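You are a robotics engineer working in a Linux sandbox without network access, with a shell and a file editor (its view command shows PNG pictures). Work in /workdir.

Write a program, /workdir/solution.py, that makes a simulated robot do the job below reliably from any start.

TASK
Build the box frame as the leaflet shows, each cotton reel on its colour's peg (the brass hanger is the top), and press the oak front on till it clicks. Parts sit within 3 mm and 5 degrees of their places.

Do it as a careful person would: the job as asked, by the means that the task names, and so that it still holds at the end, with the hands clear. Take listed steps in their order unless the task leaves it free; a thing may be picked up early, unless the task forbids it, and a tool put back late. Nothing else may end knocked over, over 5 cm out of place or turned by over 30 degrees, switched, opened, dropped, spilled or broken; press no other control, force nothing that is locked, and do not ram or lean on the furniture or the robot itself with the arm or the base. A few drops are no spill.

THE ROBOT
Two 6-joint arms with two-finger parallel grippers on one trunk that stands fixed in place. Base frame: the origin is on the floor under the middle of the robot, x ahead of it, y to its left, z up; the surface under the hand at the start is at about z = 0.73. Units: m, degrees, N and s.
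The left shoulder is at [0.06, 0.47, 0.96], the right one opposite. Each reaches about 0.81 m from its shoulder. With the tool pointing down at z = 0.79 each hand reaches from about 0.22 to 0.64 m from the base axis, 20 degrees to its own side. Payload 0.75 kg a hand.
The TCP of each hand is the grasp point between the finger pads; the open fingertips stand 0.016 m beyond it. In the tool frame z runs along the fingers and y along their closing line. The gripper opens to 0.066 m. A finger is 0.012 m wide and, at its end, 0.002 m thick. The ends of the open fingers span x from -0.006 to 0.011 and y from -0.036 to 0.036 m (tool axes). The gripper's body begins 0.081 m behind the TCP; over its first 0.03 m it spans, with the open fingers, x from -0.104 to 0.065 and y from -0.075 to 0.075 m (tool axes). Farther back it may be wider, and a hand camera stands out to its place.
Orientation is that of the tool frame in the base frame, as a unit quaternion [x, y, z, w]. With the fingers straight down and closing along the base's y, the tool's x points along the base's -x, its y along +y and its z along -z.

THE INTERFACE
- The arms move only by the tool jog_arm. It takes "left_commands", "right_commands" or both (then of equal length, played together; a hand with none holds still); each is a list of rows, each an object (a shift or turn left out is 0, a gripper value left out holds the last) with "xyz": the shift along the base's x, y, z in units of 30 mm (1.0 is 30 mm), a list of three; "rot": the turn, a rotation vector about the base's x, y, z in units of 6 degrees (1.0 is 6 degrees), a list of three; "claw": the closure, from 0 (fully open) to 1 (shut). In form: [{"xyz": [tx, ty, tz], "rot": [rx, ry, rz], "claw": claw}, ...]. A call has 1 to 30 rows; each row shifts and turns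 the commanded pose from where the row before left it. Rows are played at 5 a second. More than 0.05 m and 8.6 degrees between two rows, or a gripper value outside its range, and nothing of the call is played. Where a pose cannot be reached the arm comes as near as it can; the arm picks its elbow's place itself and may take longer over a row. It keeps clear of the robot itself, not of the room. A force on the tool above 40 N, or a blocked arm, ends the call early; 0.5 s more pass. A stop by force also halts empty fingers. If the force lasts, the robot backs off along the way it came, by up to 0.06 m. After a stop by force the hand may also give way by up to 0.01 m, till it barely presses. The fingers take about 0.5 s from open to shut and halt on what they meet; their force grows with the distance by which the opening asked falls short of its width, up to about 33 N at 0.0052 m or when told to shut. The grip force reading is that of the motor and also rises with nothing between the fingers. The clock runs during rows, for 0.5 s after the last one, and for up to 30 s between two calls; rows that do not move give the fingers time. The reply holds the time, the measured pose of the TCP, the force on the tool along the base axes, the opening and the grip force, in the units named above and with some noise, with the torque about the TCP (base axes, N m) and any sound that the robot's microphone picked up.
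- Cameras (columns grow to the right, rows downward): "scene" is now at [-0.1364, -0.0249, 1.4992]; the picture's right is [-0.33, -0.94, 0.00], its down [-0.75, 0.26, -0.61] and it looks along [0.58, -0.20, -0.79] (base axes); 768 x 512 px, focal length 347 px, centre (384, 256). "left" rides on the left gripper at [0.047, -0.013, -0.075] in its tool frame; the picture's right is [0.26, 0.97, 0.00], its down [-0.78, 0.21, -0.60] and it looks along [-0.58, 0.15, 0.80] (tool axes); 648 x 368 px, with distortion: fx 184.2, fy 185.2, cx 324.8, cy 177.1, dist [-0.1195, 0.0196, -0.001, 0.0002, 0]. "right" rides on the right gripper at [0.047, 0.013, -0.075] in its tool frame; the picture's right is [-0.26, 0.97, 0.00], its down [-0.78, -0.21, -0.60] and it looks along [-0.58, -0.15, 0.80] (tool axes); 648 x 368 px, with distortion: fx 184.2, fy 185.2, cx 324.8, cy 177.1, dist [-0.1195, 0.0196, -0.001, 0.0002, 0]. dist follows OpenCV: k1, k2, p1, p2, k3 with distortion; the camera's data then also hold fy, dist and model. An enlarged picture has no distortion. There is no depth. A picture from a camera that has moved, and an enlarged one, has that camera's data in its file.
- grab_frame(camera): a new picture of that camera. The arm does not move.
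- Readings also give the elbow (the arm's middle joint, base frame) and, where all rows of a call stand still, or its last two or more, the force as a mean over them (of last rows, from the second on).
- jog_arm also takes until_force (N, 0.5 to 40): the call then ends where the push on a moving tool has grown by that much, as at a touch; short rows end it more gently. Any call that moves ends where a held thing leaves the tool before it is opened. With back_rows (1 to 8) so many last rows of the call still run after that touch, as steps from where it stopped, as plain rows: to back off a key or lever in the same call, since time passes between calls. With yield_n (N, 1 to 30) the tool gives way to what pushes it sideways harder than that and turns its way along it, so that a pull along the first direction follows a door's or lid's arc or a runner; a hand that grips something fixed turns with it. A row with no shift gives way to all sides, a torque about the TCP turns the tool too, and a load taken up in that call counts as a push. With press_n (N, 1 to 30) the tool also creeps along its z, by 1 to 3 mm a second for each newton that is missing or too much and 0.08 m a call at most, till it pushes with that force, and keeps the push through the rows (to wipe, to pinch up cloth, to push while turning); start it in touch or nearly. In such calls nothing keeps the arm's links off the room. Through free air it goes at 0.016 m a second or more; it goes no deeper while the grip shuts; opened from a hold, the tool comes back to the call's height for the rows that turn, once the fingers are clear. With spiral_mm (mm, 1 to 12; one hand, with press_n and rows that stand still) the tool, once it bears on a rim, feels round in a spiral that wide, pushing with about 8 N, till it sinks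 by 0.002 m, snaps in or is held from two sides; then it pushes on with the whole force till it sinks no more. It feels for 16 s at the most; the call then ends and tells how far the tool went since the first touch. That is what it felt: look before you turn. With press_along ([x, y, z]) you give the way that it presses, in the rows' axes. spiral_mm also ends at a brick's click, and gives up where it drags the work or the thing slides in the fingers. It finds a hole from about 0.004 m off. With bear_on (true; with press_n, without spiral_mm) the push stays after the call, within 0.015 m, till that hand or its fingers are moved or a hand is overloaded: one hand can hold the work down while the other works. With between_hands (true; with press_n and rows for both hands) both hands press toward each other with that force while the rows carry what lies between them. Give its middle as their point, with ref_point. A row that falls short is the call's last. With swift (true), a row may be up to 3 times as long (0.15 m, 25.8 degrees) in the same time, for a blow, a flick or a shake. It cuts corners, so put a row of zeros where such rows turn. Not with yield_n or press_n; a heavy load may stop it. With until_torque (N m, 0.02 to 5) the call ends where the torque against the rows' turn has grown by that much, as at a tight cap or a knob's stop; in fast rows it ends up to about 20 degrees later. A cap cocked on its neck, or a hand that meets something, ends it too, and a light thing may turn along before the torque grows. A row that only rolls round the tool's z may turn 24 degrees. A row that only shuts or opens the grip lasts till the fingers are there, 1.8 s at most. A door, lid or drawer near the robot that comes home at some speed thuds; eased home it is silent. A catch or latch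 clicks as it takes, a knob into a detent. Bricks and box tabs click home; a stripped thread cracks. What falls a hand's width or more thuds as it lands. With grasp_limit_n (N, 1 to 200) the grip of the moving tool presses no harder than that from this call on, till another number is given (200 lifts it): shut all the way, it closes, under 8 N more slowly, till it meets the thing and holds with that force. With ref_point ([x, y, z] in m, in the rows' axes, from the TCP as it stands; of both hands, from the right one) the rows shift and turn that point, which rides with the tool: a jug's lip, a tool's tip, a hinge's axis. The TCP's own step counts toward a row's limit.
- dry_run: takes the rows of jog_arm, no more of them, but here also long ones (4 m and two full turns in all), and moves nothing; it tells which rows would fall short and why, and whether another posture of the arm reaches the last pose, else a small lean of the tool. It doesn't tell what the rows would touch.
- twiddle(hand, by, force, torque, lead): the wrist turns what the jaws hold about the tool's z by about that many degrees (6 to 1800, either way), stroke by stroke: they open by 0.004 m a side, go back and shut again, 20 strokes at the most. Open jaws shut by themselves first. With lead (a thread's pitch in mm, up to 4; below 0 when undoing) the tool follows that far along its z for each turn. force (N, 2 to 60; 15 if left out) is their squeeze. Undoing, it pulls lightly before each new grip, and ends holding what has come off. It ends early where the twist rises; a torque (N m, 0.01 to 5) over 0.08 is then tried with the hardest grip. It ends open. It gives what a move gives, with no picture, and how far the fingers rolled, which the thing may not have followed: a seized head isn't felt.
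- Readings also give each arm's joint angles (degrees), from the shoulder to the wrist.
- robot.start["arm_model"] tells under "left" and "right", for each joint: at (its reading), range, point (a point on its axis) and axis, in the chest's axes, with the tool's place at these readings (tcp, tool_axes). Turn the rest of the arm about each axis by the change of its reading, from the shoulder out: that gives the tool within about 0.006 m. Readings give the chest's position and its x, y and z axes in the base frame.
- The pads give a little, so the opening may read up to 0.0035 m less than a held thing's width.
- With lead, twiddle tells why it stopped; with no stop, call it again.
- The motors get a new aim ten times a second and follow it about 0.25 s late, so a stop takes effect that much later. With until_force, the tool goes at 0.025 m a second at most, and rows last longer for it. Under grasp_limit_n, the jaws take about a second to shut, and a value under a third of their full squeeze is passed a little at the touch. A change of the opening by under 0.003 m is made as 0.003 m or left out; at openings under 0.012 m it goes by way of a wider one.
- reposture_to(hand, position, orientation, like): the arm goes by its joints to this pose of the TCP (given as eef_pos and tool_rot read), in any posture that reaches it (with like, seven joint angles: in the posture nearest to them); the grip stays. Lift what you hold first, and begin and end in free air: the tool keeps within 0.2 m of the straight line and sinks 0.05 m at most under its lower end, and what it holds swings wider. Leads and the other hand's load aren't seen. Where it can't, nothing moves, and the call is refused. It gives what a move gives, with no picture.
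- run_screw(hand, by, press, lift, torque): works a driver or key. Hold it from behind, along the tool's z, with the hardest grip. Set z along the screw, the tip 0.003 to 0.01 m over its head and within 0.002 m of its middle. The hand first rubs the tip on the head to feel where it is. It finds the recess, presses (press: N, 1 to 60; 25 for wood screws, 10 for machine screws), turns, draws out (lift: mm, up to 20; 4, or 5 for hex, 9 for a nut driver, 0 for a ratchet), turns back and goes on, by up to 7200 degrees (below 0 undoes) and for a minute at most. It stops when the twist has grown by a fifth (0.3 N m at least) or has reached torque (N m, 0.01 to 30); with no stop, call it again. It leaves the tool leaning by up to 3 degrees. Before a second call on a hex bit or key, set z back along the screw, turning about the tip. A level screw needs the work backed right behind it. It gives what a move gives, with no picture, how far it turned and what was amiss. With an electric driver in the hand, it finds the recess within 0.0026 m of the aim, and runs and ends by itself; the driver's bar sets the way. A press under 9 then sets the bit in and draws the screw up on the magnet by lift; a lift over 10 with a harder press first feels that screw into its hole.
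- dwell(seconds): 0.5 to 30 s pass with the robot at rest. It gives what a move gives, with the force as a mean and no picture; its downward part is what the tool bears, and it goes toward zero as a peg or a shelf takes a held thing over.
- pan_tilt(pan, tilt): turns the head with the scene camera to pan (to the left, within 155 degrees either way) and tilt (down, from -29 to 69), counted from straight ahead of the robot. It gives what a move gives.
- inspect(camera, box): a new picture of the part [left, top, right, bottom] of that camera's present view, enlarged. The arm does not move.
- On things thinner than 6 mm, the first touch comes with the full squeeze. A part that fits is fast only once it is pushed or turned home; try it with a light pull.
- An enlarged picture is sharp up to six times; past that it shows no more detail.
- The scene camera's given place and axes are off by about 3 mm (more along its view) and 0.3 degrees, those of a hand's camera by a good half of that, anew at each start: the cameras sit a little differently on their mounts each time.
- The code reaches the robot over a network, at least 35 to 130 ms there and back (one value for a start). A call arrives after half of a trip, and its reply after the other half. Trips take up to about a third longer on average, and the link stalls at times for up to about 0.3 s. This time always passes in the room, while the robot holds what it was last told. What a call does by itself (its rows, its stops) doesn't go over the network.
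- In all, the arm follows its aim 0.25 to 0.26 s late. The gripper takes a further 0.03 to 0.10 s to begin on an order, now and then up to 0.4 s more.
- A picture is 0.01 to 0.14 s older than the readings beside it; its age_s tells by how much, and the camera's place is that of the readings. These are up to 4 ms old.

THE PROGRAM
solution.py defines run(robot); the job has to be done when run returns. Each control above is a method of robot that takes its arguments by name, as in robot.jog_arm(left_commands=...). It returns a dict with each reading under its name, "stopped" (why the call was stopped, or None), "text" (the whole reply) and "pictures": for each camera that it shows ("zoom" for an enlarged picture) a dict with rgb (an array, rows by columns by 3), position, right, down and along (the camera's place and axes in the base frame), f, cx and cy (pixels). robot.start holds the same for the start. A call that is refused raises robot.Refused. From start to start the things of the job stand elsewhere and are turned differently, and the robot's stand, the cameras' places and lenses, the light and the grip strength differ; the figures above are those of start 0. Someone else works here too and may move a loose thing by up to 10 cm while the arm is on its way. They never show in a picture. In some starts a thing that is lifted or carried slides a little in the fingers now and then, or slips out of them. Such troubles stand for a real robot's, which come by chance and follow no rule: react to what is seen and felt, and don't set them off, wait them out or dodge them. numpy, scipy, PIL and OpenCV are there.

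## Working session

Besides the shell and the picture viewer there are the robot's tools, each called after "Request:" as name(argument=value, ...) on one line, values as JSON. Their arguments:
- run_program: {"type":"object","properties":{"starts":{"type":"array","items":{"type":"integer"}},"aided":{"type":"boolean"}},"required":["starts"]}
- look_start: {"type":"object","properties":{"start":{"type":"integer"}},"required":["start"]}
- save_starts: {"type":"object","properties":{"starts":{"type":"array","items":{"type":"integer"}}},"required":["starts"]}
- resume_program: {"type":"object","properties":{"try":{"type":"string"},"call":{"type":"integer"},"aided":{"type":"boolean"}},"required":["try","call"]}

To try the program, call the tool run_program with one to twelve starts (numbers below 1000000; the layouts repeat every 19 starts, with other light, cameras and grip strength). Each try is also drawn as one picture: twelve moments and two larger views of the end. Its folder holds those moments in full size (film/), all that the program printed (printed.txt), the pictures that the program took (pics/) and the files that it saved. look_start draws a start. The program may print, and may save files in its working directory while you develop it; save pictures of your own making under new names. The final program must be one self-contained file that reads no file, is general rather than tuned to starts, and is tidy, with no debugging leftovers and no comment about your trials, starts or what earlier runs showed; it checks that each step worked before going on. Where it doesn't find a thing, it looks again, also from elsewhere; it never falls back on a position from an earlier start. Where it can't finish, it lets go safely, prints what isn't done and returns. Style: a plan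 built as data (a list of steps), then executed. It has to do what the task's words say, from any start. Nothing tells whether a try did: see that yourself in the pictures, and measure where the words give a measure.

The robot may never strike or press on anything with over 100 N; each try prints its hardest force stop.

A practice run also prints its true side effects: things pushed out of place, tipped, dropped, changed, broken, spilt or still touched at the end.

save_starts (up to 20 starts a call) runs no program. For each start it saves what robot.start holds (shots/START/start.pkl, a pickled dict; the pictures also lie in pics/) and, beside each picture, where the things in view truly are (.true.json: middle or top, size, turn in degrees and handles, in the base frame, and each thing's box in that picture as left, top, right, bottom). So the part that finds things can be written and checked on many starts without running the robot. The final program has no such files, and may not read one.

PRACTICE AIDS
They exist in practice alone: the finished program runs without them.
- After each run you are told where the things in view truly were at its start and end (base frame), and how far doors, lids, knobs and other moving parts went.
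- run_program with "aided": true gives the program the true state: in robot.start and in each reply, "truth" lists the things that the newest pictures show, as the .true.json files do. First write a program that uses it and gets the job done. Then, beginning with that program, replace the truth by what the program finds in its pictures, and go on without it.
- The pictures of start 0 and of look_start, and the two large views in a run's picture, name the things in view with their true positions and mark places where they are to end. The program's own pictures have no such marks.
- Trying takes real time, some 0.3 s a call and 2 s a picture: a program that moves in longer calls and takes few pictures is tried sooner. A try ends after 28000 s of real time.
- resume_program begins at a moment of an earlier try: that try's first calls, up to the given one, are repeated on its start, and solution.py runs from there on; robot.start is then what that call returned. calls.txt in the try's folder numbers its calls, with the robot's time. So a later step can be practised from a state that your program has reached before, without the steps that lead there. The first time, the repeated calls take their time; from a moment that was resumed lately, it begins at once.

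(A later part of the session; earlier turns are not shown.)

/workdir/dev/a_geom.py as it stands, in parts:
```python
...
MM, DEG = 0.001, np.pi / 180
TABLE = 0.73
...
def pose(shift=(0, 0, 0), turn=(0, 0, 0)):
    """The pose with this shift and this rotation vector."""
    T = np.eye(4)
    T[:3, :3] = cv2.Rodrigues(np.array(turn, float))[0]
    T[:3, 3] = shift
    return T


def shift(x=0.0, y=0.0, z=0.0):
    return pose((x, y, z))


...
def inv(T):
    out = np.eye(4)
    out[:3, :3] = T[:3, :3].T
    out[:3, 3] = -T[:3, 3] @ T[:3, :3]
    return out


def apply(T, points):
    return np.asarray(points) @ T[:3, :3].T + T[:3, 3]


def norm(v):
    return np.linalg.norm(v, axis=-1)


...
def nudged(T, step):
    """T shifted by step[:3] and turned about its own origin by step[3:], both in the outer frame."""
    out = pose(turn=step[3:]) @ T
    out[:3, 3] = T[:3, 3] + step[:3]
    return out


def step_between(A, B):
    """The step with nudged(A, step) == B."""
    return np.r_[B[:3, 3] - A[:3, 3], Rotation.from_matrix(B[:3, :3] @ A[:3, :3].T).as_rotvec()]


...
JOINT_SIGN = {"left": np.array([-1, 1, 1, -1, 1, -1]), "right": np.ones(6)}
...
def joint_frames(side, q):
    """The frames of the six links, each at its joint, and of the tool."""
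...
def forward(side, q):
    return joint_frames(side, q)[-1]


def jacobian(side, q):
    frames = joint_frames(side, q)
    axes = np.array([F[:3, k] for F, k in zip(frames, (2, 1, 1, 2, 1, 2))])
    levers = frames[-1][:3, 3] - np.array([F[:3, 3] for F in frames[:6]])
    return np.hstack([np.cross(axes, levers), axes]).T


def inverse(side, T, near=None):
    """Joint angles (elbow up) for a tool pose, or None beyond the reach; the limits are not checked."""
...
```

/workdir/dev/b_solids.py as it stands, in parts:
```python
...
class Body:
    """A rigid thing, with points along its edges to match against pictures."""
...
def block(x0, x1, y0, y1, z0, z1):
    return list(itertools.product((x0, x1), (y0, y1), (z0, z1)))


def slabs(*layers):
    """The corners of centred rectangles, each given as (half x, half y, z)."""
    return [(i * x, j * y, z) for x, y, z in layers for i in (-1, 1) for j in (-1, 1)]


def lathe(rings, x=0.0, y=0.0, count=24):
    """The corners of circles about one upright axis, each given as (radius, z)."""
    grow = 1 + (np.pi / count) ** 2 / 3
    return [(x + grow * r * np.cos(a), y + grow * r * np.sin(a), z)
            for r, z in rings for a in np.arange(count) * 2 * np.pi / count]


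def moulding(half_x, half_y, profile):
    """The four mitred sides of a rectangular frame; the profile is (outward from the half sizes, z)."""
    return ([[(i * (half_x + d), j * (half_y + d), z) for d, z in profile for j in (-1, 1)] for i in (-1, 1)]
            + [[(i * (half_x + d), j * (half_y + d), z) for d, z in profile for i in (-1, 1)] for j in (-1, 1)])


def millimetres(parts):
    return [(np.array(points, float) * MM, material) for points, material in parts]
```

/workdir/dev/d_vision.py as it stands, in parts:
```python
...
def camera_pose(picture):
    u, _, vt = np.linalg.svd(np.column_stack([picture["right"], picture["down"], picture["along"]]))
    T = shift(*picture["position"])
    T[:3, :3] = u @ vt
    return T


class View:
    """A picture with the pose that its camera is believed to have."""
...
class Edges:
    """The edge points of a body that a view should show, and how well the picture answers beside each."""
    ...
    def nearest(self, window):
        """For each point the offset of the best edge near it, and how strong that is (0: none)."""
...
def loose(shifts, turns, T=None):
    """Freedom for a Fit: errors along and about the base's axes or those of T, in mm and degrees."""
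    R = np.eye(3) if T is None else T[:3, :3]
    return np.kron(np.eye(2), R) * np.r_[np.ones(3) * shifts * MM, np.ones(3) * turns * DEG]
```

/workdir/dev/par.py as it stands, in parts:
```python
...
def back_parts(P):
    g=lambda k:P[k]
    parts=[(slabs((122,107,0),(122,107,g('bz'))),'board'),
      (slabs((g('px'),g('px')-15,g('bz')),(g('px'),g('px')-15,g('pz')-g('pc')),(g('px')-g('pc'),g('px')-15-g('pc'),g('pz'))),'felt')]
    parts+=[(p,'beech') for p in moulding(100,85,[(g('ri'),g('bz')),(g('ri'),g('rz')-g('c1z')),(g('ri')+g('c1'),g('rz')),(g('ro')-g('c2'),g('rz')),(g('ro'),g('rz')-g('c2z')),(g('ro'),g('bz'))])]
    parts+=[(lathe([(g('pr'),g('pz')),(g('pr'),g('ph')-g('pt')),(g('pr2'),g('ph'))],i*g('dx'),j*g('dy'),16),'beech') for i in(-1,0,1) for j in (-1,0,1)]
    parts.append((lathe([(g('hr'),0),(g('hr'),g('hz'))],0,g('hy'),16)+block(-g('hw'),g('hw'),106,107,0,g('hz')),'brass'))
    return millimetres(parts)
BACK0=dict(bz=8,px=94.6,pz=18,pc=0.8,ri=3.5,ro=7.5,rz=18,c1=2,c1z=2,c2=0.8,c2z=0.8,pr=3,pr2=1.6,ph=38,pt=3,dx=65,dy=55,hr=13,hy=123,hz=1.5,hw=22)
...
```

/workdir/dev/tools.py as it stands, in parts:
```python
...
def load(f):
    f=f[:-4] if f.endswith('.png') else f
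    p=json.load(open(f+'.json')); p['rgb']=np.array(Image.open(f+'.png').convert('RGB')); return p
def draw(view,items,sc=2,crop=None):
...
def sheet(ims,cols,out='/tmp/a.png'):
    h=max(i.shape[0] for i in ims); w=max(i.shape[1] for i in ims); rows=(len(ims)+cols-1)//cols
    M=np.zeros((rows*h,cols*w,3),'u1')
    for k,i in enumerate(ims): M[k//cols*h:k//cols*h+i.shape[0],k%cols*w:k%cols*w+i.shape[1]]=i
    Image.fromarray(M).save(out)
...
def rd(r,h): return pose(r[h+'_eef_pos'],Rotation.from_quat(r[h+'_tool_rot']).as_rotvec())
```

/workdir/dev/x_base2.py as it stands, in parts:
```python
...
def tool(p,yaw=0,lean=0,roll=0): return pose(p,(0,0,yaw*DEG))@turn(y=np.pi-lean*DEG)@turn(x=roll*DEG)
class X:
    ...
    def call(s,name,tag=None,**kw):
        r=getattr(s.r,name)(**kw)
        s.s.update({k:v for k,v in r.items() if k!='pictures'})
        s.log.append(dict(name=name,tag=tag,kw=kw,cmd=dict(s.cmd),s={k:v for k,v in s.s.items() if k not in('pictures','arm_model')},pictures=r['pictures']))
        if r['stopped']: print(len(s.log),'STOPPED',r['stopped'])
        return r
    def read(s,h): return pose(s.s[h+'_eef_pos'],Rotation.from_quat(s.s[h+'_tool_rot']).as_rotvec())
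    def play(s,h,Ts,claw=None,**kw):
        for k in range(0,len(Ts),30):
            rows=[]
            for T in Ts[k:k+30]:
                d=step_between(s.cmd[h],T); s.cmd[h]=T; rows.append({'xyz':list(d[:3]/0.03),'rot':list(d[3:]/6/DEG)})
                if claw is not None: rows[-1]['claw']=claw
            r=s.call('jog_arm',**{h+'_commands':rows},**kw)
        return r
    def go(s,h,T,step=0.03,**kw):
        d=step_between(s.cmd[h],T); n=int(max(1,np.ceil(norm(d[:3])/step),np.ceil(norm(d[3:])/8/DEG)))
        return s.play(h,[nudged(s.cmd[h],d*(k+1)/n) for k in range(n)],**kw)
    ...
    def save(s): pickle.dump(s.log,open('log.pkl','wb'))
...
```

View /tmp/a.png

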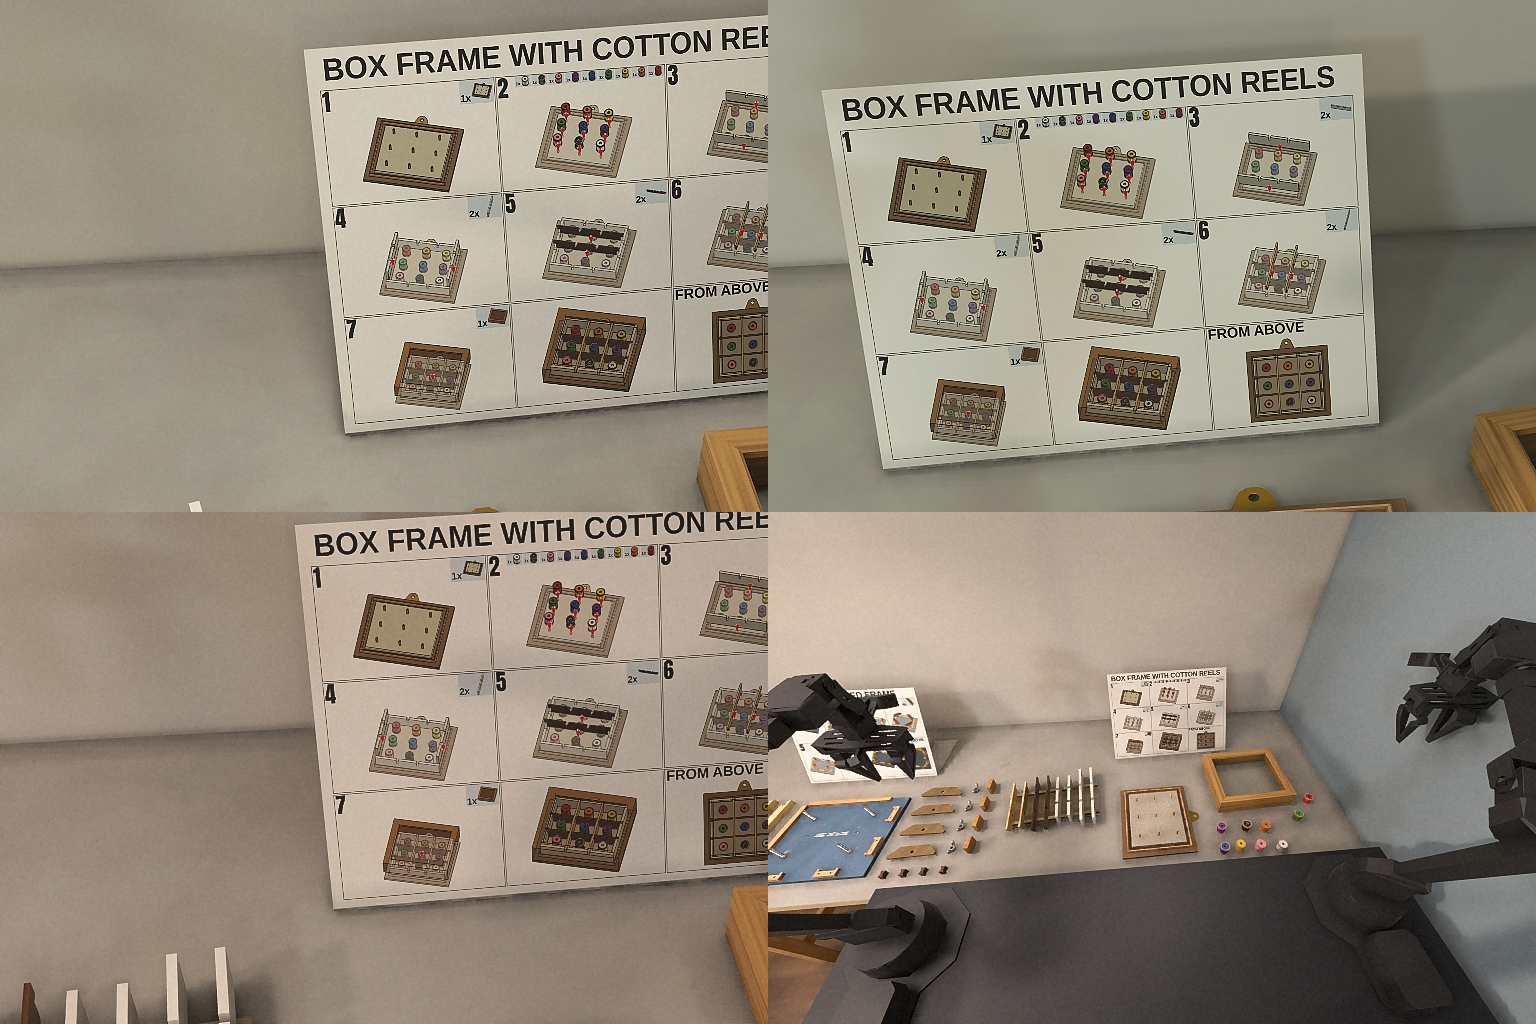

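```bash
cd /workdir; cat >> dev/par.py <<'EOF'
def plate(outline,t):
    return [(p[0],s*(t/2-(p[2] if len(p)>2 else 0)),p[1]) for p in outline for s in (-1,1)]
def mir(o): return [(-p[0],)+tuple(p[1:]) for p in o]
def strip_parts(P):
    g=lambda k:P[k]; H=g('H')/2; t=g('t'); B=g('B')/2; L=g('L')/2; s=g('s'); w=g('w'); fx=g('fx'); fz=g('fz')
    if g('up'):
        zs=H-g('d')
        bar=[(B,zs),(B,-H+g('ez')),(B-g('ex'),-H,g('cy'))]; mid=[(s-w,zs),(s-w,H-fz),(s-w-fx,H)]; out=[(s+w,zs),(s+w,H-fz),(s+w+fx,H),(B,H),(B,zs)]
    else:
        zs=-H+g('d')
        bar=[(B,zs),(B,H)]; mid=[(s-w,zs),(s-w,-H+fz),(s-w-fx,-H,g('cy'))]; out=[(s+w,zs),(s+w,-H+fz),(s+w+fx,-H,g('cy')),(B-g('ex'),-H,g('cy')),(B,-H+fz),(B,zs)]
    O=[bar+mir(bar),mid+mir(mid),out,mir(out)]
    if g('tab'): tab=[(B,H),(L,H),(L,H-g('tab')),(B,H-g('tab'))]; O+=[tab,mir(tab)]
    return millimetres([(plate(o,t),P['mat']) for o in O])
LL0=dict(mat='paint',up=1,H=42,t=8,B=206,L=206,s=32.5,w=3,fx=1.5,fz=3,d=12,ez=3,ex=1,cy=1.5,tab=0)
SL0=dict(LL0,B=159,L=159,s=27.5)
LD0=dict(LL0,mat='walnut',H=32,t=5,B=189,d=16,tab=12,cy=1)
SD0=dict(LD0,mat='birch',up=0,B=159,L=176,s=27.5)
def reel_parts(P,c='blue'):
    g=lambda k:P[k]
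    return millimetres([(lathe([(g('R'),-14),(g('R'),-14+g('f'))]),'beech'),(lathe([(g('R'),14-g('f')),(g('R'),13.9)]),'beech'),(lathe([(g('r'),-14+g('f')),(g('r'),14-g('f'))]),c),(lathe([(g('l'),13),(g('l'),13.95)]),c),(lathe([(g('h'),13),(g('h'),14)],count=12),'hole')])
REEL0=dict(R=13,f=3,r=12.2,l=10.5,h=3.6)
def front_parts(P):
    g=lambda k:P[k]
    return millimetres([(p,'oak') for p in moulding(g('X'),g('X')-15,[(0,0),(0,g('H')-g('lip')),(-g('wall'),0),(-g('wall'),g('H')-g('lip'))])+moulding(g('X'),g('X')-15,[(0,g('H')-g('lip')),(0,g('H')),(-g('top')+g('c'),g('H')),(-g('top'),g('H')-g('cz')),(-g('top'),g('H')-g('lip'))])])
FRONT0=dict(X=122,H=53,lip=8,wall=14,top=23,c=3,cz=3)
def rack_parts(P):
    g=lambda k:P[k]; parts=[(slabs((g('X'),g('Y'),0),(g('X'),g('Y'),6)),'rack')]
    ys=[(k-3.5)*36 for k in range(8)]; ts=[4+g('gap')]*4+[2.5+g('gap')]*4
    lo=[-g('Y')]+[y+t for y,t in zip(ys,ts)]; hi=[y-t for y,t in zip(ys,ts)]+[g('Y')]
    parts+=[(block(s*g('cx')-g('cw'),s*g('cx')+g('cw'),a,b,6,g('ch')),'rack') for a,b in zip(lo,hi) for s in (-1,1)]
    return millimetres(parts)
RACK0=dict(X=65,Y=144,gap=0.6,cx=52,cw=5,ch=20)
def full_rack_parts(P,S=None):
    parts=rack_parts(P)
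    for k,Q in enumerate(np.repeat(S or [LL0,SL0,LD0,SD0],2)):
        parts+=[(p+[0,(k-3.5)*0.036,0.006+Q['H']/2000],m) for p,m in strip_parts(Q)]
    return parts
def hand_mask(w):
    parts=[(block(-30,32,-78,78,-115,-64),'robot')]
    for s in (-1,1):
        h=w*500
        parts.append(([(x,s*(h+y),z) for x0,x1,t,z in [(-6,8,4,18),(-30,32,24,-36),(-30,32,36,-70)] for x in (x0,x1) for y in (-0.5,t)],'robot'))
    return Body(millimetres(parts),1)
def adjust(fn,P,keys,obs,its=3,prior=1.0,win=2.5):
    """obs: list of [view,T,others,freedom]; refines P[keys] and the poses"""
    P=dict(P); P0=dict(P)
    for it in range(its):
        B=Body(fn(P)); D=[]
        for k in keys:
            V=np.vstack([p for p,m in fn(dict(P,**{k:P[k]+0.01}))]); dV=(V-B.corners)/0.01
            D.append(dV[B.ends[:,0]]*(1-B.shares)+dV[B.ends[:,1]]*B.shares)
        D=np.stack(D,-1); H=np.eye(len(keys))/prior**2; b=-np.array([P[k]-P0[k] for k in keys])/prior**2; keep=[]; rs=[]
        for o in obs:
            v,T,oth,fr=o; e=Edges(v,B,T,oth,5,2000)
            if len(e.at)<10: continue
            off,st=e.nearest(win); w=e.weight*st/(1+(off/(win/3))**2)
            A=np.einsum('nj,njk->nk',e.slopes[:,:3]@T[:3,:3],D[e.ids]); C=e.slopes@fr
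            Ci=np.linalg.inv(C.T@(C*w[:,None])+np.eye(C.shape[1])); CA=C.T@(A*w[:,None]); Cb=C.T@(w*off)
            H+=A.T@(A*w[:,None])-CA.T@Ci@CA; b+=A.T@(w*off)-CA.T@Ci@Cb; keep.append((o,Ci,CA,Cb)); rs+=list(off[st>0])
        d=np.linalg.solve(H,b)
        for o,Ci,CA,Cb in keep: o[1]=nudged(o[1],o[3]@(Ci@(Cb-CA@d)))
        for k,x in zip(keys,d): P[k]=round(P[k]+float(x),3)
    print('med',round(np.median(np.abs(rs)),3),' '.join(f'{k}={P[k]:.2f}({s:.2f})' for k,s in zip(keys,np.sqrt(np.diag(np.linalg.inv(H))))))
    return P
def truth_box(t):
    y=t['yaw']*DEG; T=pose((*t['centre'][:2],TABLE),(0,0,y)); return T@shift(y=-0.0145)
def truth(i): return json.load(open(f'/workdir/shots/{i%19}/pics/000_scene.true.json'))['things']
def truth_rack(tr):
    c=np.array([t['centre'] for t in tr[1:9]]); d=np.polyfit(np.arange(8),c[:,:2],1)[0]
    return pose((*c.mean(0)[:2],TABLE),(0,0,np.arctan2(-d[0],d[1])))
MOUNT0={'left':pose([0.04655, -0.01249, -0.07683],[ -0.54358, -0.41792, 1.26411]),'right':pose([0.04685, 0.01214, -0.07534],[ -0.44782, -0.5827, 1.75914])}
EOF
cat > /tmp/c1.py <<'EOF'
exec(open('/workdir/dev/tools.py').read())
B=Body(back_parts(BACK0)); RK=Body(full_rack_parts(RACK0))
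out=[]
for s in (5,3,18):
    L=pickle.load(open(f'/workdir/runs/006_start{s}/log.pkl','rb')); tr=truth(s); TB=truth_box(tr[0]); TR=truth_rack(tr)
    for k,l in enumerate(L):
        if l['tag']!='cal': continue
        h=l['kw']['camera']; v=View(l['pictures'][h]); tool=rd(l['s'],h); M=[(hand_mask(l['s'][h+'_gripper_width']),tool)]
        q=inverse(h,tool); line=f'{s} {k} {h} {np.round(q/DEG)}'
        for name,b,T in (('box',B,TB),('rack',RK,TR)):
            if norm(T[:2,3]-tool[:2,3])>0.17: continue
            J=jacobian(h,q); J[:3]+=np.cross(J[3:].T,T[:3,3]-tool[:3,3]).T
            fr=np.linalg.cholesky(J@np.diag((np.array([.7,1,1,2,2,2.5])*DEG)**2)@J.T+loose(2,.3)**2)
            f=Fit(v,b,T,fr,M); true=T@inv(f.T)@tool
            line+=f' | {name} {f.match:.2f} {f.count:.0f} {step_between(tool,true)*U} dq {(inverse(h,true,q)-q)/DEG}'
            out.append(dict(s=s,k=k,h=h,name=name,T=f.T,match=f.match,count=f.count,tool=tool,true=true,w=l['s'][h+'_gripper_width']))
        if s==5 and '|' in line: print(line)
pickle.dump(out,open('/tmp/cal.pkl','wb'))
EOF
python3 /tmp/c1.py
```

```text
5 12 right [ 55.  42.  70. -32.  61.  85.] | box 0.96 511 [-0.92 -6.93 -4.02  0.31  3.49 -1.17] dq [-1.31  0.1  -0.5   3.91  1.26 -2.47]
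5 14 right [54. 52. 48.  4. 83.  5.] | box 0.95 442 [-0.69 -3.87  3.98  1.67  3.24  0.22] dq [-1.43 -0.56  0.56  3.53  0.81 -2.2 ]
5 16 right [ 56.  28.  92. -14.  51.  42.] | box 0.89 442 [-0.69 -2.97 -0.64  0.39  3.36 -0.99] dq [-1.36  0.33 -0.99  4.16  1.8  -2.85]
5 20 right [ 41.  25.  97.  18.  41. -51.] | box 0.87 370 [ 1.71 -4.26  1.76  1.72  2.13 -0.51] dq [-1.65 -0.04  0.05  3.99  1.31 -3.11]
5 22 right [ 65.  32.  87. -27.  57.  81.] | box 0.86 410 [-0.75 -5.3  -2.25 -0.27  3.06 -1.23] dq [-1.17  0.08 -0.52  3.62  1.26 -2.33]
5 24 right [47. 30. 88. -1. 47.  1.] | box 0.93 411 [-1.16 -5.   -0.91  0.96  2.48 -0.89] dq [-1.24 -0.17  0.32  3.35  0.87 -1.98]
5 28 right [ 37.  20. 108.  48.  44. -92.] | box 0.96 414 [ 4.83 -2.03  5.12  2.72  1.21 -0.48] dq [-1.76  0.13  0.02  3.88  1.65 -3.4 ]
5 30 right [ 38.  20. 112.  47.  33. -75.] | box 0.86 373 [ 4.43 -0.98  3.87  2.64  1.51 -0.36] dq [-1.75  0.32 -0.26  4.77  2.03 -4.18]
5 32 right [ 55.  44.  59.   1.  81. -59.] | box 0.93 418 [ 0.17 -5.08  3.45  1.77  3.68  0.01] dq [-1.8  -0.53  0.47  3.92  0.89 -2.65]
5 36 right [ 55.  42.  69. -21.  44.  49.] | box 0.93 483 [ 2.57 -8.06 -2.62  0.21  2.64 -1.2 ] dq [-1.3  -0.07 -0.13  3.47  1.19 -1.96]
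5 38 right [44. 36. 77. -6. 59. 49.] | box 0.96 379 [-1.89 -2.54 -0.07  1.49  2.68 -0.32] dq [-1.2  -0.05 -0.12  3.53  0.95 -2.35]
5 40 right [46. 38. 74. -3. 65. 68.] | box 0.96 374 [-2.21 -2.1   1.39  1.42  2.99 -0.01] dq [-1.21  0.01 -0.41  3.53  1.44 -2.53]
5 44 right [48. 41. 68. -3. 53. 23.] | box 0.94 449 [-0.63 -6.68  0.    1.    2.78 -0.28] dq [-1.4  -0.44  0.53  3.67  0.99 -2.41]
5 46 right [44. 50. 53. -4. 76. 59.] | box 0.94 382 [-2.49 -2.14  1.21  1.75  3.19  0.33] dq [-1.22  0.06 -0.46  3.59  1.43 -2.39]
5 48 right [45. 29. 97. -7. 32. 18.] | box 0.89 299 [ 1.06 -6.1  -2.32  0.57  2.42 -1.43] dq [-1.3   0.17 -0.25  3.75  1.29 -2.32]
5 52 right [53. 27. 94. -2. 53. 27.] | box 0.93 333 [-1.82 -3.23  1.39  0.77  2.75 -0.9 ] dq [-1.21 -0.17 -0.12  3.34  1.34 -2.04]
5 54 right [ 44.  47.  56.  12.  59. -41.] | box 0.90 391 [ 1.33 -6.75  1.74  1.87  2.54  0.33] dq [-1.68 -0.42  0.81  4.05  0.83 -2.96]
5 56 right [46. 49. 56.  6. 74. -2.] | box 0.95 341 [-0.72 -3.34  4.08  2.15  2.88  0.54] dq [-1.47 -0.39  0.27  3.71  1.01 -2.8 ]
5 60 right [ 45.  59.  35.  -2.  89. -43.] | box 0.96 409 [-1.63 -6.34  2.55  1.93  3.4   0.63] dq [-1.6  -0.82  1.18  3.6   0.77 -2.48]
5 62 right [ 51.  33.  87.   7.  54. -50.] | box 0.90 357 [ 2.5  -3.03  2.47  1.43  2.7  -0.48] dq [-1.68  0.08 -0.45  3.67  1.39 -2.88]
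5 64 right [53. 45. 60. -8. 67. 30.] | box 0.95 434 [-1.4  -4.44  0.35  0.99  3.43  0.12] dq [-1.38 -0.12 -0.18  3.82  1.35 -2.64]
5 68 left [-52.  27.  92. -11.  41.  28.] | box 0.93 376 [-0.08  1.94 -9.51  4.4  -3.83 -8.08] dq [-1.09  1.43 -1.15  5.01  1.39  4.59]
5 70 left [-32.  34.  83.  -7.  71. -47.] | rack 0.75 273 [-0.36  1.77 -3.58  3.85 -1.2  -8.03] dq [-1.92  1.1  -1.32  5.05  1.61  3.78]
5 72 left [-54.  57.  40.   7.  54. -18.] | box 0.94 417 [-0.19  0.35 -8.55  5.33 -4.03 -5.95] dq [-0.93  1.55 -1.47  3.79  1.2   5.46]
5 74 left [-34.  16. 116.  -2.  41.   9.] | rack 0.71 228 [ 1.35 -0.06 -4.15  4.2  -1.24 -8.72] dq [-1.67  1.31 -1.21  5.17  1.26  3.57]
5 76 left [-59.  42.  71. -16.  41.  28.] | box 0.93 360 [ -2.39   1.36 -12.13   4.09  -4.97  -7.39] dq [-1.06  1.54 -1.44  4.84  1.64  4.65]
5 78 left [-23.  18. 115. -35.  27.  62.] | rack 0.72 293 [-5.71 -6.9  -8.46  4.43 -2.08 -8.86] dq [-1.83  1.26 -0.95  4.97  0.6   3.83]
5 80 left [-60.  30.  88.  12.  49. -45.] | box 0.82 317 [ 3.47  0.3  -5.61  4.59 -3.67 -7.77] dq [-1.09  1.33 -0.76  4.88  0.81  4.73]
5 82 left [-46.  22. 102.  -6.  60.  -4.] | rack 0.67 218 [ 2.68  2.9  -4.57  3.64 -2.16 -8.15] dq [-1.7   1.27 -1.2   5.27  1.3   3.48]
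5 84 left [-61.  55.  44.   4.  80. -30.] | box 0.84 217 [ 2.44  4.01 -5.51  4.2  -3.11 -6.65] dq [-1.23  1.35 -1.22  4.77  1.55  4.88]
5 86 left [-46.  17. 115.  -7.  38.   3.] | rack 0.60 166 [ 0.12 -0.96 -4.94  3.96 -2.51 -8.76] dq [-1.68  1.36 -1.38  5.39  1.4   3.45]
5 88 left [-58.  48.  60.  39.  59. -73.] | box 0.98 406 [ 2.54 -5.03  1.3   6.44 -3.07 -5.78] dq [-1.15  1.69 -1.92  4.41  1.48  5.34]
5 90 left [-46.  20. 109.   3.  50. -16.] | rack 0.71 221 [ 3.99  1.32 -2.95  4.09 -1.86 -8.36] dq [-1.55  1.28 -1.17  5.28  1.31  3.57]
5 92 left [-64.  58.  35.  12.  70. -27.] | box 0.88 371 [ 1.38  1.61 -5.83  4.92 -4.31 -5.38] dq [-1.23  1.83 -2.02  4.73  1.81  4.62]
5 94 left [-38.  27.  98.   5.  66.   9.] | rack 0.76 280 [ 4.26  3.39 -0.02  3.61 -0.83 -8.01] dq [-1.5   0.75 -0.73  4.91  1.08  3.91]
5 96 left [-64.  56.  40.  11.  81. -54.] | box 0.86 419 [ 2.25  3.09 -3.81  4.48 -3.32 -6.41] dq [-1.22  1.18 -0.9   4.7   1.28  5.07]
5 98 left [-27.  28.  98. -12.  46.  60.] | rack 0.53 235 [-0.75 -0.81 -6.43  4.45 -1.35 -8.33] dq [-1.7   1.4  -1.56  5.26  1.47  3.42]
5 100 left [-59.  44.  72.  25.  43. -59.] | box 0.84 244 [ 1.22 -3.03 -4.08  5.59 -4.14 -7.04] dq [-1.11  1.38 -1.07  4.72  0.9   4.98]
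5 102 left [-34.  31.  91.   3.  68.  58.] | rack 0.72 258 [ 4.8   3.65 -0.96  3.52 -0.92 -7.4 ] dq [-1.32  0.88 -0.96  4.78  0.96  3.71]
5 104 left [-57.  46.  59.  -2.  65.   1.] | box 0.95 455 [ 2.26  3.89 -8.54  4.48 -3.72 -7.16] dq [-1.14  1.46 -1.23  4.88  1.54  4.88]
5 106 left [-29.  32.  84. -10.  63.  65.] | rack 0.71 318 [ 1.04  2.64 -5.82  4.   -1.45 -7.69] dq [-1.38  1.28 -1.41  4.72  1.35  4.13]
5 108 left [-55.  50.  63. -41.  49.  77.] | box 0.90 334 [ -6.62   2.93 -17.24   2.14  -5.34  -7.58] dq [-0.97  1.53 -1.02  4.07  1.11  5.56]
5 110 left [-49.  30.  89.   8.  65.  52.] | rack 0.82 479 [ 7.22  1.66 -0.61  3.85 -1.55 -7.55] dq [-0.97  1.25 -1.53  4.43  1.43  4.75]
5 112 left [-56.  55.  38.  -5.  87.  32.] | box 0.96 395 [ 3.38  4.73 -7.9   4.05 -3.46 -6.1 ] dq [-1.25  1.9  -2.33  5.2   2.1   4.48]
5 114 left [-39.  35.  79.  -3.  68. -41.] | rack 0.78 274 [ 0.87  1.   -3.79  4.37 -1.57 -7.55] dq [-1.77  1.38 -1.67  5.01  1.88  3.75]
5 116 left [-61.  53.  46.  -1.  68.  -3.] | box 0.98 437 [ 1.97  3.89 -8.14  4.4  -4.13 -6.14] dq [-1.14  1.47 -1.43  4.85  1.71  4.4 ]
5 118 left [-44.  13. 120.  21.  44. -77.] | rack 0.66 216 [ 5.52 -3.38 -0.75  5.01 -1.37 -8.25] dq [-1.88  1.58 -1.31  5.29  1.49  3.32]
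5 120 left [-63.  45.  62.  10.  61. -24.] | box 0.85 281 [ 2.52  1.51 -5.92  4.66 -4.09 -6.72] dq [-1.24  1.32 -0.87  5.06  1.08  4.35]
5 122 left [-50.  26. 103.  48.  36. -86.] | rack 0.72 349 [ 3.94 -9.56  0.92  6.53 -3.05 -6.84] dq [-1.62  1.72 -1.74  5.14  1.97  4.01]
```

```bash
cd /workdir; cat > /tmp/c2.py <<'EOF'
exec(open('/workdir/dev/tools.py').read())
C=pickle.load(open('/tmp/cal.pkl','rb')); Ls={s:pickle.load(open(f'/workdir/runs/006_start{s}/log.pkl','rb')) for s in (5,3,18)}
B=Body(back_parts(BACK0))
obs=[]
for s,L in Ls.items():
    v=View([l for l in L if l['tag']=='box'][0]['pictures']['zoom']); f=Fit(v,B,truth_box(truth(s)[0]),loose(5,[.3,.3,1])); print(f.match,step_between(truth_box(truth(s)[0]),f.T)*U); obs.append([v,f.T,[],loose(3,.3)])
keys=list(BACK0)
print('scene only'); P=adjust(back_parts,BACK0,keys,obs,4,0.5,4)
ho=[]
for c in C:
    if c['name']=='box' and c['match']>0.8: ho.append([View(Ls[c['s']][c['k']]['pictures'][c['h']]),c['T'],[(hand_mask(c['w']),c['tool'])],loose(3,1)]); c['o']=ho[-1]
print('hand only',len(ho)); adjust(back_parts,P,keys,ho[::2],3,0.5)
print('all'); P=adjust(back_parts,P,keys,obs+ho,3,0.5); print(P)
for c in C:
    if 'o' in c: c['T']=c.pop('o')[1]
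pickle.dump(C,open('/tmp/cal2.pkl','wb'))
EOF
time python3 /tmp/c2.py
cat > /tmp/c3.py <<'EOF'
exec(open('/workdir/dev/tools.py').read())
C=pickle.load(open('/tmp/cal2.pkl','rb')); Ls={s:pickle.load(open(f'/workdir/runs/006_start{s}/log.pkl','rb')) for s in (5,3,18)}
def grav(h,q):
    F=joint_frames(h,q); ms=[(1,0.8,[0,0,.2]),(2,1.0,[0,0,.2]),(5,0.8,[-0.01,0,.08])]
    return np.array([sum(np.cross(apply(F[k],c)-F[j][:3,3],[0,0,-9.8*m])@F[j][:3,(2,1,1,2,1,2)[j]] for k,m,c in ms if k>=j) for j in range(6)])
for s in Ls:
  for h in ('right','left'):
    cs=[c for c in C if c['s']==s and c['h']==h and c['name']=='box' and c['match']>0.8]; TB=truth_box(truth(s)[0])
    q=[inverse(h,c['tool']) for c in cs]; cams=[camera_pose(Ls[s][c['k']]['pictures'][h]) for c in cs]
    q=[inverse(h,c@inv(MOUNT0[h])) for c in cams]
    sg=[np.sign(a-inverse(h,rd(Ls[s][c['k']-2]['s'],h))) for a,c in zip(q,cs)]; G=[grav(h,a) for a in q]
    for mode in (0,1):
        sig=np.r_[[4*DEG]*6,[2*MM]*3,[.2*DEG]*3,.5*MM,.5*MM,.4*DEG,[.3*DEG if mode else 1e-7]*6,[.3*DEG if mode else 1e-7]*6]
        def res(u):
            p=u*sig; T=nudged(TB,np.r_[p[12:14],0,0,0,p[14]]); M=MOUNT0[h]@pose(p[6:9],p[9:12])
            return np.array([step_between(forward(h,a+p[:6]+p[15:21]*g+p[21:27]*n),T@inv(c['T'])@cam@inv(M))*U for a,g,n,c,cam in zip(q,G,sg,cs,cams)])
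        r=least_squares(lambda u:np.r_[(res(u)/[.4,.4,.4,.15,.15,.15]).ravel(),u],np.zeros(27)); p=r.x*sig
        print(s,h,len(cs),'rms',res(r.x).std(0),'off',p[:6]/DEG,'mount',p[6:12]*U, *(['\n      g',p[15:21]/DEG,'bl',p[21:27]/DEG] if mode else []))
EOF
python3 /tmp/c3.py
```

```text
0.8697757709314443 [-1.59 -1.46  2.16 -0.14  0.18  0.5 ]
0.8365870433217237 [ 4.46  0.54 -0.97 -0.21 -0.09 -0.03]
0.8251759248143561 [ 2.58 -5.21 -3.01 -0.1   0.14 -0.04]
scene only
med 0.326 bz=7.20(0.09) px=94.62(0.03) pz=17.69(0.15) pc=1.59(0.14) ri=3.20(0.03) ro=7.55(0.04) rz=17.60(0.26) c1=2.00(0.50) c1z=2.07(0.26) c2=0.80(0.22) c2z=0.88(0.26) pr=2.98(0.04) pr2=1.63(0.11) ph=35.88(0.18) pt=2.49(0.27) dx=65.03(0.05) dy=55.05(0.06) hr=13.91(0.24) hy=122.86(0.32) hz=1.12(0.27) hw=22.23(0.26)
hand only 102
med 0.197 bz=7.63(0.16) px=94.45(0.03) pz=18.18(0.17) pc=0.96(0.09) ri=3.71(0.03) ro=7.76(0.06) rz=17.45(0.16) c1=2.00(0.50) c1z=0.96(0.06) c2=0.14(0.06) c2z=0.62(0.24) pr=2.91(0.02) pr2=1.73(0.07) ph=35.99(0.19) pt=2.11(0.19) dx=65.09(0.04) dy=55.06(0.04) hr=14.13(0.20) hy=122.66(0.31) hz=1.29(0.25) hw=22.45(0.21)
all
med 0.205 bz=7.14(0.08) px=94.49(0.02) pz=17.76(0.09) pc=1.13(0.06) ri=3.58(0.02) ro=7.92(0.04) rz=16.67(0.08) c1=2.00(0.50) c1z=0.70(0.04) c2=0.12(0.04) c2z=1.06(0.27) pr=2.94(0.01) pr2=1.74(0.04) ph=35.53(0.10) pt=2.09(0.12) dx=65.08(0.02) dy=55.05(0.02) hr=14.23(0.14) hy=122.64(0.22) hz=0.80(0.15) hw=22.41(0.14)
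{'bz': 7.144, 'px': 94.493, 'pz': 17.758, 'pc': 1.128, 'ri': 3.576, 'ro': 7.916, 'rz': 16.67, 'c1': 2.0, 'c1z': 0.7, 'c2': 0.12, 'c2z': 1.063, 'pr': 2.937, 'pr2': 1.744, 'ph': 35.534, 'pt': 2.091, 'dx': 65.078, 'dy': 55.051, 'hr': 14.228, 'hy': 122.64, 'hz': 0.802, 'hw': 22.405}
5 right 21 rms [0.64 0.73 0.71 0.17 0.19 0.2 ] off [-1.51  0.18 -0.58  3.5   1.49 -2.67] mount [ 0.15 -2.08 -1.88  0.05  0.21  0.15]
5 right 21 rms [0.55 0.52 0.56 0.15 0.17 0.15] off [-1.51  0.5  -0.53  3.49  1.53 -2.68] mount [ 0.23 -1.86 -1.8  -0.05  0.25  0.17] 
      g [ 0.   -0.02 -0.05  0.61  0.49  0.01] bl [-0.01 -0.12 -0.14 -0.07 -0.03 -0.13]
5 left 14 rms [0.41 0.48 0.55 0.17 0.15 0.2 ] off [-1.28  1.19 -0.93  4.92  1.26  4.23] mount [ 0.41 -1.46  0.14  0.2   0.12  0.1 ]
5 left 14 rms [0.41 0.49 0.49 0.17 0.14 0.17] off [-1.27  1.71 -0.84  4.93  1.35  4.23] mount [ 0.4  -1.16 -0.18  0.22  0.11  0.09] 
      g [-0.   -0.03 -0.08 -0.17 -0.08  0.01] bl [ 0.01  0.01  0.   -0.03 -0.01 -0.13]
3 right 21 rms [1.46 1.62 1.63 0.35 0.37 0.26] off [ 0.14 -0.92  1.41  1.08 -2.87 -1.26] mount [-1.41 -0.85  1.85  0.01 -0.11 -0.07]
3 right 21 rms [1.29 1.39 1.6  0.33 0.39 0.25] off [ 0.12 -0.08 -2.35  1.1  -2.86 -1.34] mount [-1.4  -0.66  1.98 -0.02 -0.11 -0.07] 
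      g [-0.   -0.09  0.94  0.2  -0.55 -0.04] bl [ 0.03 -0.06  0.01 -0.08 -0.12 -0.03]
3 left 13 rms [0.45 0.73 0.59 0.35 0.27 0.07] off [ 0.05  0.46 -0.02  0.18  0.22  2.25] mount [-0.6   1.27  1.24  0.16  0.12  0.1 ]
3 left 13 rms [0.46 0.68 0.57 0.36 0.27 0.08] off [ 0.04  0.88 -0.07  0.22  0.24  2.2 ] mount [-0.5   1.54  1.07  0.19  0.13  0.11] 
      g [-0.   -0.03 -0.02  0.08 -0.02 -0.  ] bl [-0.    0.    0.    0.05 -0.01  0.02]
18 right 21 rms [0.34 0.29 0.31 0.1  0.09 0.07] off [-0.19  0.04  0.08  0.29  0.29  2.35] mount [ 1.91 -1.6  -3.2   0.08 -0.04 -0.04]
18 right 21 rms [0.31 0.27 0.18 0.09 0.08 0.05] off [-0.2   0.41  0.04  0.3   0.35  2.34] mount [ 1.94 -1.44 -3.3   0.06 -0.05 -0.05] 
      g [-0.   -0.03 -0.03  0.11  0.11 -0.  ] bl [ 0.01 -0.02 -0.03 -0.01 -0.02 -0.  ]
18 left 12 rms [0.83 0.94 1.25 0.59 0.48 0.09] off [-0.31  0.73 -0.84  1.04  0.8  -0.54] mount [-1.46  0.34 -1.96 -0.05  0.11  0.09]
18 left 12 rms [0.85 0.93 1.12 0.57 0.47 0.1 ] off [-0.28  1.55 -0.5   1.    0.9  -0.53] mount [-1.69  1.07 -2.83 -0.06  0.09  0.09] 
      g [-0.   -0.05 -0.17 -0.05 -0.21  0.  ] bl [0.   0.01 0.   0.05 0.03 0.03]
real	0m16.099s
user	0m16.174s
sys	0m0.306s
```

```bash
cd /workdir; cat >> /tmp/c3.py <<'EOF'
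        if mode==0 and (s,h) in ((3,'right'),(18,'left')):
            for a,g,n,e,c in zip(q,G,sg,res(r.x),cs): print('   #',c['k'],round(c['match'],2),np.round(a/DEG),np.linalg.solve(jacobian(h,a),e/U)/DEG,g[3:5],n.astype(int))
EOF
python3 /tmp/c3.py | grep '#'
```

```text
   # 12 0.93 [ 50.  69.  17. -28.  82.  71.] [ 0.21  1.79 -4.44  0.13  1.89 -0.67] [0.35 0.14] [ 1  1 -1 -1  1  1]
   # 14 0.87 [ 50.  42.  69. -13.  60.  39.] [-0.09  0.58 -1.19  0.28  1.06 -0.18] [0.15 0.15] [-1 -1  1  1 -1 -1]
   # 16 0.91 [ 37.  40.  72.  17.  52. -47.] [ 0.03 -0.21  0.4  -0.15 -0.41  0.02] [-0.17  0.22] [-1 -1  1  1 -1 -1]
   # 20 0.91 [42. 45. 59.  0. 59. -0.] [-0.03 -0.38  0.8  -0.15 -0.5   0.14] [-0.    0.26] [ 1  1 -1  1  1 -1]
   # 22 0.86 [ 33.  35.  86.  43.  50. -83.] [-0.06  0.01 -0.07  0.2  -0.21 -0.4 ] [-0.32  0.01] [-1 -1  1  1 -1 -1]
   # 24 0.87 [ 34.  33.  92.  40.  39. -65.] [-0.08 -0.04  0.07  0.39 -0.25 -0.61] [-0.24  0.12] [ 1 -1  1 -1 -1  1]
   # 28 0.91 [ 50.  68.  18. -15.  66.  38.] [ 0.39 -1.77  3.65 -0.37 -2.01  0.59] [0.19 0.34] [ 1  1 -1 -1  1  1]
   # 30 0.92 [39. 56. 42. -5. 74. 46.] [-0.07 -0.89  1.76 -0.08 -0.94  0.02] [0.1  0.14] [-1 -1  1  1  1  1]
   # 32 0.94 [41. 59. 35. -3. 82. 66.] [-0.11 -1.25  2.52  0.03 -1.23 -0.05] [0.11 0.09] [ 1  1 -1  1  1  1]
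   # 36 0.91 [44. 67. 17. -1. 76. 20.] [-0.1  -0.03 -0.17  0.   -0.26 -0.19] [0.04 0.28] [ 1  1 -1 -1  1  1]
   # 38 0.87 [40. 42. 75. -3. 41. 12.] [ 0.09 -0.05  0.14 -0.62  0.08  0.64] [0.03 0.31] [-1 -1  1 -1 -1 -1]
   # 40 0.9 [46. 41. 73. -1. 61. 25.] [-0.17  0.27 -0.68  0.42  0.53 -0.26] [0.04 0.12] [ 1 -1 -1  1  1  1]
   # 44 0.9 [ 42.  68.  18.  17.  84. -41.] [ 0.22  0.5  -0.66  0.2   0.12 -0.55] [-0.23  0.16] [ 1  1 -1 -1  1  1]
   # 46 0.88 [ 44.  45.  67.   8.  62. -49.] [ 0.15  0.27  0.4  -0.21  0.15  0.55] [-0.12  0.11] [ 1 -1  1 -1 -1 -1]
   # 48 0.91 [54. 46. 59. -6. 52. 22.] [ 0.04  0.2  -0.27 -0.33  0.24  0.4 ] [0.07 0.31] [ 1  1 -1 -1 -1  1]
   # 52 0.89 [ 34.  44.  65.  15.  41. -26.] [-0.03 -0.52  1.05 -0.22 -0.74 -0.08] [-0.12  0.36] [ 1  1 -1  1 -1  1]
   # 54 0.92 [48. 57. 41.  2. 71.  6.] [-0.09 -0.54  1.15  0.03 -0.73  0.02] [-0.01  0.19] [ 1  1 -1 -1  1  1]
   # 56 0.85 [ 49.  29.  98. -21.  26.  34.] [-0.11  0.74 -2.22  2.36  2.75 -1.99] [0.09 0.32] [ 1 -1  1 -1 -1  1]
   # 60 0.91 [ 49.  52.  48.  14.  67. -44.] [-0.12 -0.33  0.77  0.21 -0.64 -0.35] [-0.19  0.18] [ 1  1 -1  1  1 -1]
   # 62 0.81 [47. 42. 67. -2. 73. -8.] [-0.21 -0.17  0.45  0.51 -0.74 -0.38] [0.   0.05] [-1 -1  1 -1  1  1]
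   # 64 0.9 [ 45.  51.  51.   8.  77. -33.] [-0.15 -0.05  0.17  0.29 -0.22 -0.28] [-0.13  0.07] [-1  1 -1  1  1 -1]
   # 68 0.94 [-56.  20. 104. -14.  36.  31.] [ 0.22  0.02 -0.12 -0.54  0.39  0.69] [0.09 0.27] [-1  1 -1 -1 -1  1]
   # 72 0.94 [-57.  44.  65.  10.  42. -21.] [ 0.14 -0.21  0.32 -0.36 -0.33  0.32] [-0.09  0.37] [-1  1 -1  1 -1  1]
   # 76 0.91 [-62.  34.  84. -20.  35.  32.] [ 0.13 -0.06  0.18 -0.64 -0.19  0.77] [0.13 0.32] [-1  1 -1 -1 -1  1]
   # 80 0.83 [-66.  22. 100.  15.  45. -49.] [-0.3   0.3  -0.    0.62 -0.1  -0.67] [-0.14  0.18] [-1  1 -1  1  1 -1]
   # 84 0.85 [-66.  43.  65.   5.  70. -32.] [-1.11  1.43 -1.95  2.16  1.74 -1.62] [-0.09  0.08] [-1  1 -1  1  1 -1]
   # 88 0.9 [-62.  39.  78.  45.  53. -82.] [ 0.03 -0.35  0.88  0.54 -0.8  -0.7 ] [-0.36  0.02] [-1  1 -1  1  1 -1]
   # 92 0.88 [-69.  45.  59.  14.  59. -30.] [ 0.2  -0.48  0.72 -0.33 -0.68  0.2 ] [-0.16  0.23] [-1  1 -1  1  1 -1]
   # 104 0.88 [-63.  35.  87.  31.  37. -67.] [ 0.26 -0.14  0.13 -0.71 -0.37  0.77] [-0.21  0.19] [-1  1 -1  1 -1 -1]
   # 108 0.98 [-53.  46.  58.  -1.  83. -33.] [ 0.09  0.35 -0.8  -0.21  0.84  0.18] [-0.03 -0.02] [-1  1 -1 -1  1 -1]
   # 112 0.88 [-66.  51.  51.  22.  68. -71.] [ 0.24 -0.33  0.3  -0.54 -0.29  0.25] [-0.28  0.11] [-1  1 -1  1  1 -1]
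   # 116 0.94 [-59.  41.  63.  -6.  75.  34.] [ 0.09  0.19 -0.43 -0.13  0.31  0.12] [0.11 0.07] [-1  1 -1  1  1 -1]
   # 120 0.86 [-65.  41.  67.  -1.  58.  -3.] [ 0.03 -0.06  0.02 -0.12  0.05 -0.01] [0.   0.23] [-1  1 -1  1 -1  1]
```

```bash
cd /workdir; sed -i 's/^BACK0=.*/BACK0=dict(bz=8,px=94.5,pz=18,pc=1.0,ri=3.55,ro=7.8,rz=17.2,c1=1.5,c1z=1.0,c2=0.3,c2z=0.6,pr=2.95,pr2=1.7,ph=36,pt=2.2,dx=65,dy=55,hr=14,hy=122.7,hz=1.2,hw=22.3)/' dev/par.py; cat > /tmp/t.py <<'EOF'
exec(open('/workdir/dev/tools.py').read())
C=pickle.load(open('/tmp/cal2.pkl','rb')); B=Body(back_parts(BACK0)); ims=[]
for s,k in ((3,56),(18,84)):
    L=pickle.load(open(f'/workdir/runs/006_start{s}/log.pkl','rb')); c=[c for c in C if (c['s'],c['k'],c['name'])==(s,k,'box')][0]
    v=View(L[k]['pictures'][c['h']]); M=[(hand_mask(c['w']),c['tool'])]
    f=Fit(v,B,c['T'],loose(.5,.1),M); ims.append(draw(v,[f],2,(100,0,480,260)))
    g=Fit(v,B,c['T'],loose(3,1),M); print(f.match,g.match,step_between(f.T,g.T)*U,np.sqrt(np.diag(g.spread))*U)
sheet(ims,2)
EOF
python3 /tmp/t.py
```

```text
0.8729017906648601 0.8625330275038161 [-0.14 -0.11 -0.62 -0.16  0.5  -0.09] [0.19 0.11 0.4  0.18 0.36 0.1 ]
0.8765726211602383 0.883778900129683 [ 0.04  0.06 -0.21 -0.21 -0.08  0.01] [0.15 0.2  0.78 0.48 0.29 0.11]
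```

View /tmp/a.png

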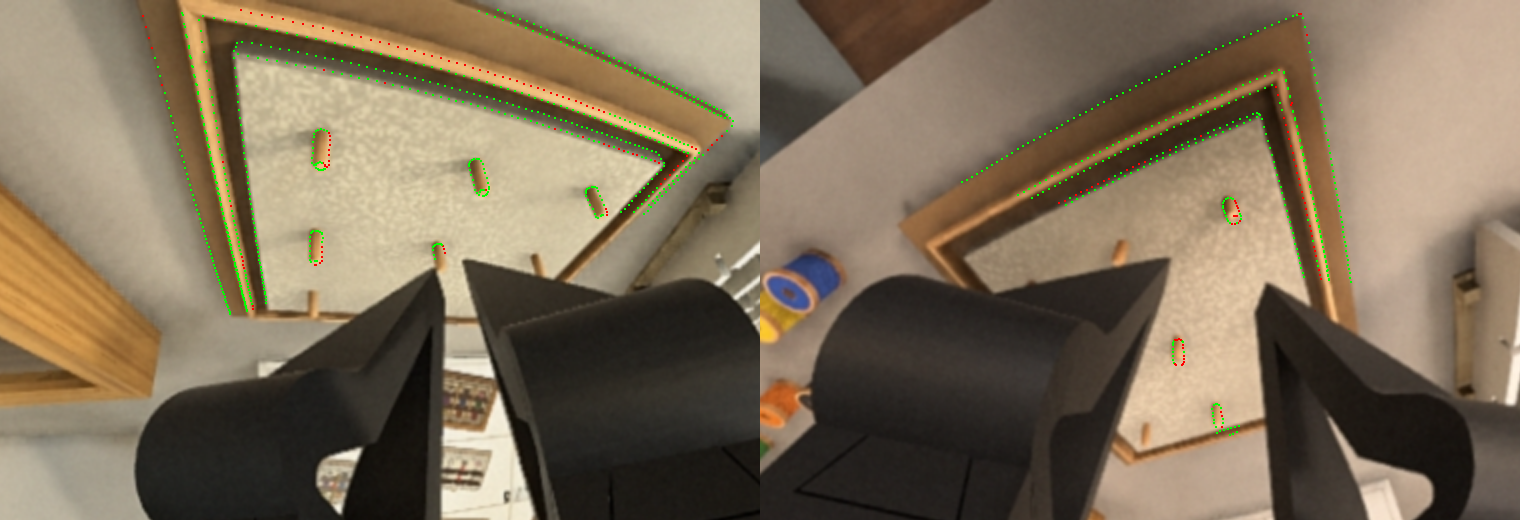

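```bash
cd /workdir; cat >> dev/a_geom.py <<'EOF'


def read_joints(side, reading):
    """The joint angles that agree best with the coarse angles and the fine position in a reading."""
    q = np.delete(reading[side + "_joint angles"], 2) * DEG * JOINT_SIGN[side]
    T = pose(reading[side + "_eef_pos"], Rotation.from_quat(reading[side + "_tool_rot"]).as_rotvec())
    weight = np.repeat([1 / (0.04 * MM), 1 / (0.06 * DEG), 1 / (0.05 * DEG)], [3, 3, 6])
    slopes = np.vstack([jacobian(side, q), np.eye(6)]) * weight[:, None]
    return q + np.linalg.lstsq(slopes, np.r_[step_between(forward(side, q), T), np.zeros(6)] * weight, rcond=None)[0]
EOF
cat dev/a_geom.py dev/x_base2.py - > solution.py <<'EOF'
def run(robot):
    x=X(robot); rng=np.random.default_rng(1)
    x.go('left',tool([0.33,0.45,1.05])); h='right'
    for P,lean in (([0.45,-0.1,0.84],15),([0.33,-0.3,0.85],0)):
        T=tool(P,30,lean); q0=inverse(h,T); x.go(h,T)
        for a in np.r_[np.arange(0.2,1.7,0.2),np.arange(1.4,-1.7,-0.2),np.arange(-1.4,0.9,0.2)]:
            x.play(h,[forward(h,q0+a*DEG*np.array([1,1,-1,1,1,1]))],tag=('tri',q0))
        for mode in range(3):
          for k in range(7):
            q=inverse(h,nudged(T,np.r_[rng.normal(size=3)*0.004,rng.normal(size=3)*0.01])); A=np.array([0.3,1.0,-1.0,0.8,1.0,1.0])*DEG
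            amp=[np.linspace(1.6,0.3,14)*(-1)**np.arange(14),np.repeat(np.linspace(1.1,0.3,12)*(-1)**np.arange(12),2),[0]][mode]
            x.play(h,[forward(h,q+a*A) for a in amp]+[forward(h,q)]*2,tag=(f'd{mode}',q))
    x.save(); print(x.call('dry_run',right_commands=[{'xyz':[10,0,0]}])['text'])
EOF
cat > /tmp/t.py <<'EOF'
exec(open('/workdir/dev/tools.py').read())
for f in sorted(glob.glob('/workdir/runs/007*/log.pkl')):
    L=pickle.load(open(f,'rb')); h='right'; print(f); E={}; n=0
    for l in L:
        if not l['tag']: continue
        t,q0=l['tag']; q=read_joints(h,l['s']); qc=inverse(h,l['cmd'][h]); n+=1
        if t=='tri' and n<37 and 'start3' in f: print(round((qc-q0)[0]/DEG,1),(q-q0)/DEG,l['s'][h+'_force'])
        E.setdefault((n>57,t),[]).append((qc-q)/DEG)
    for k,e in E.items():
        if k[1]=='tri': e=np.array(e); up=e[[5,6,7,32,33,34,35]]; dn=e[17:24]; print(k,'half',(up.mean(0)-dn.mean(0))/2,'mid',(up.mean(0)+dn.mean(0))/2,'sd',(up.std(0)+dn.std(0))/2)
        else: print(k,np.mean(e,0),np.std(e,0))
EOF
```

```text
(no output)
```

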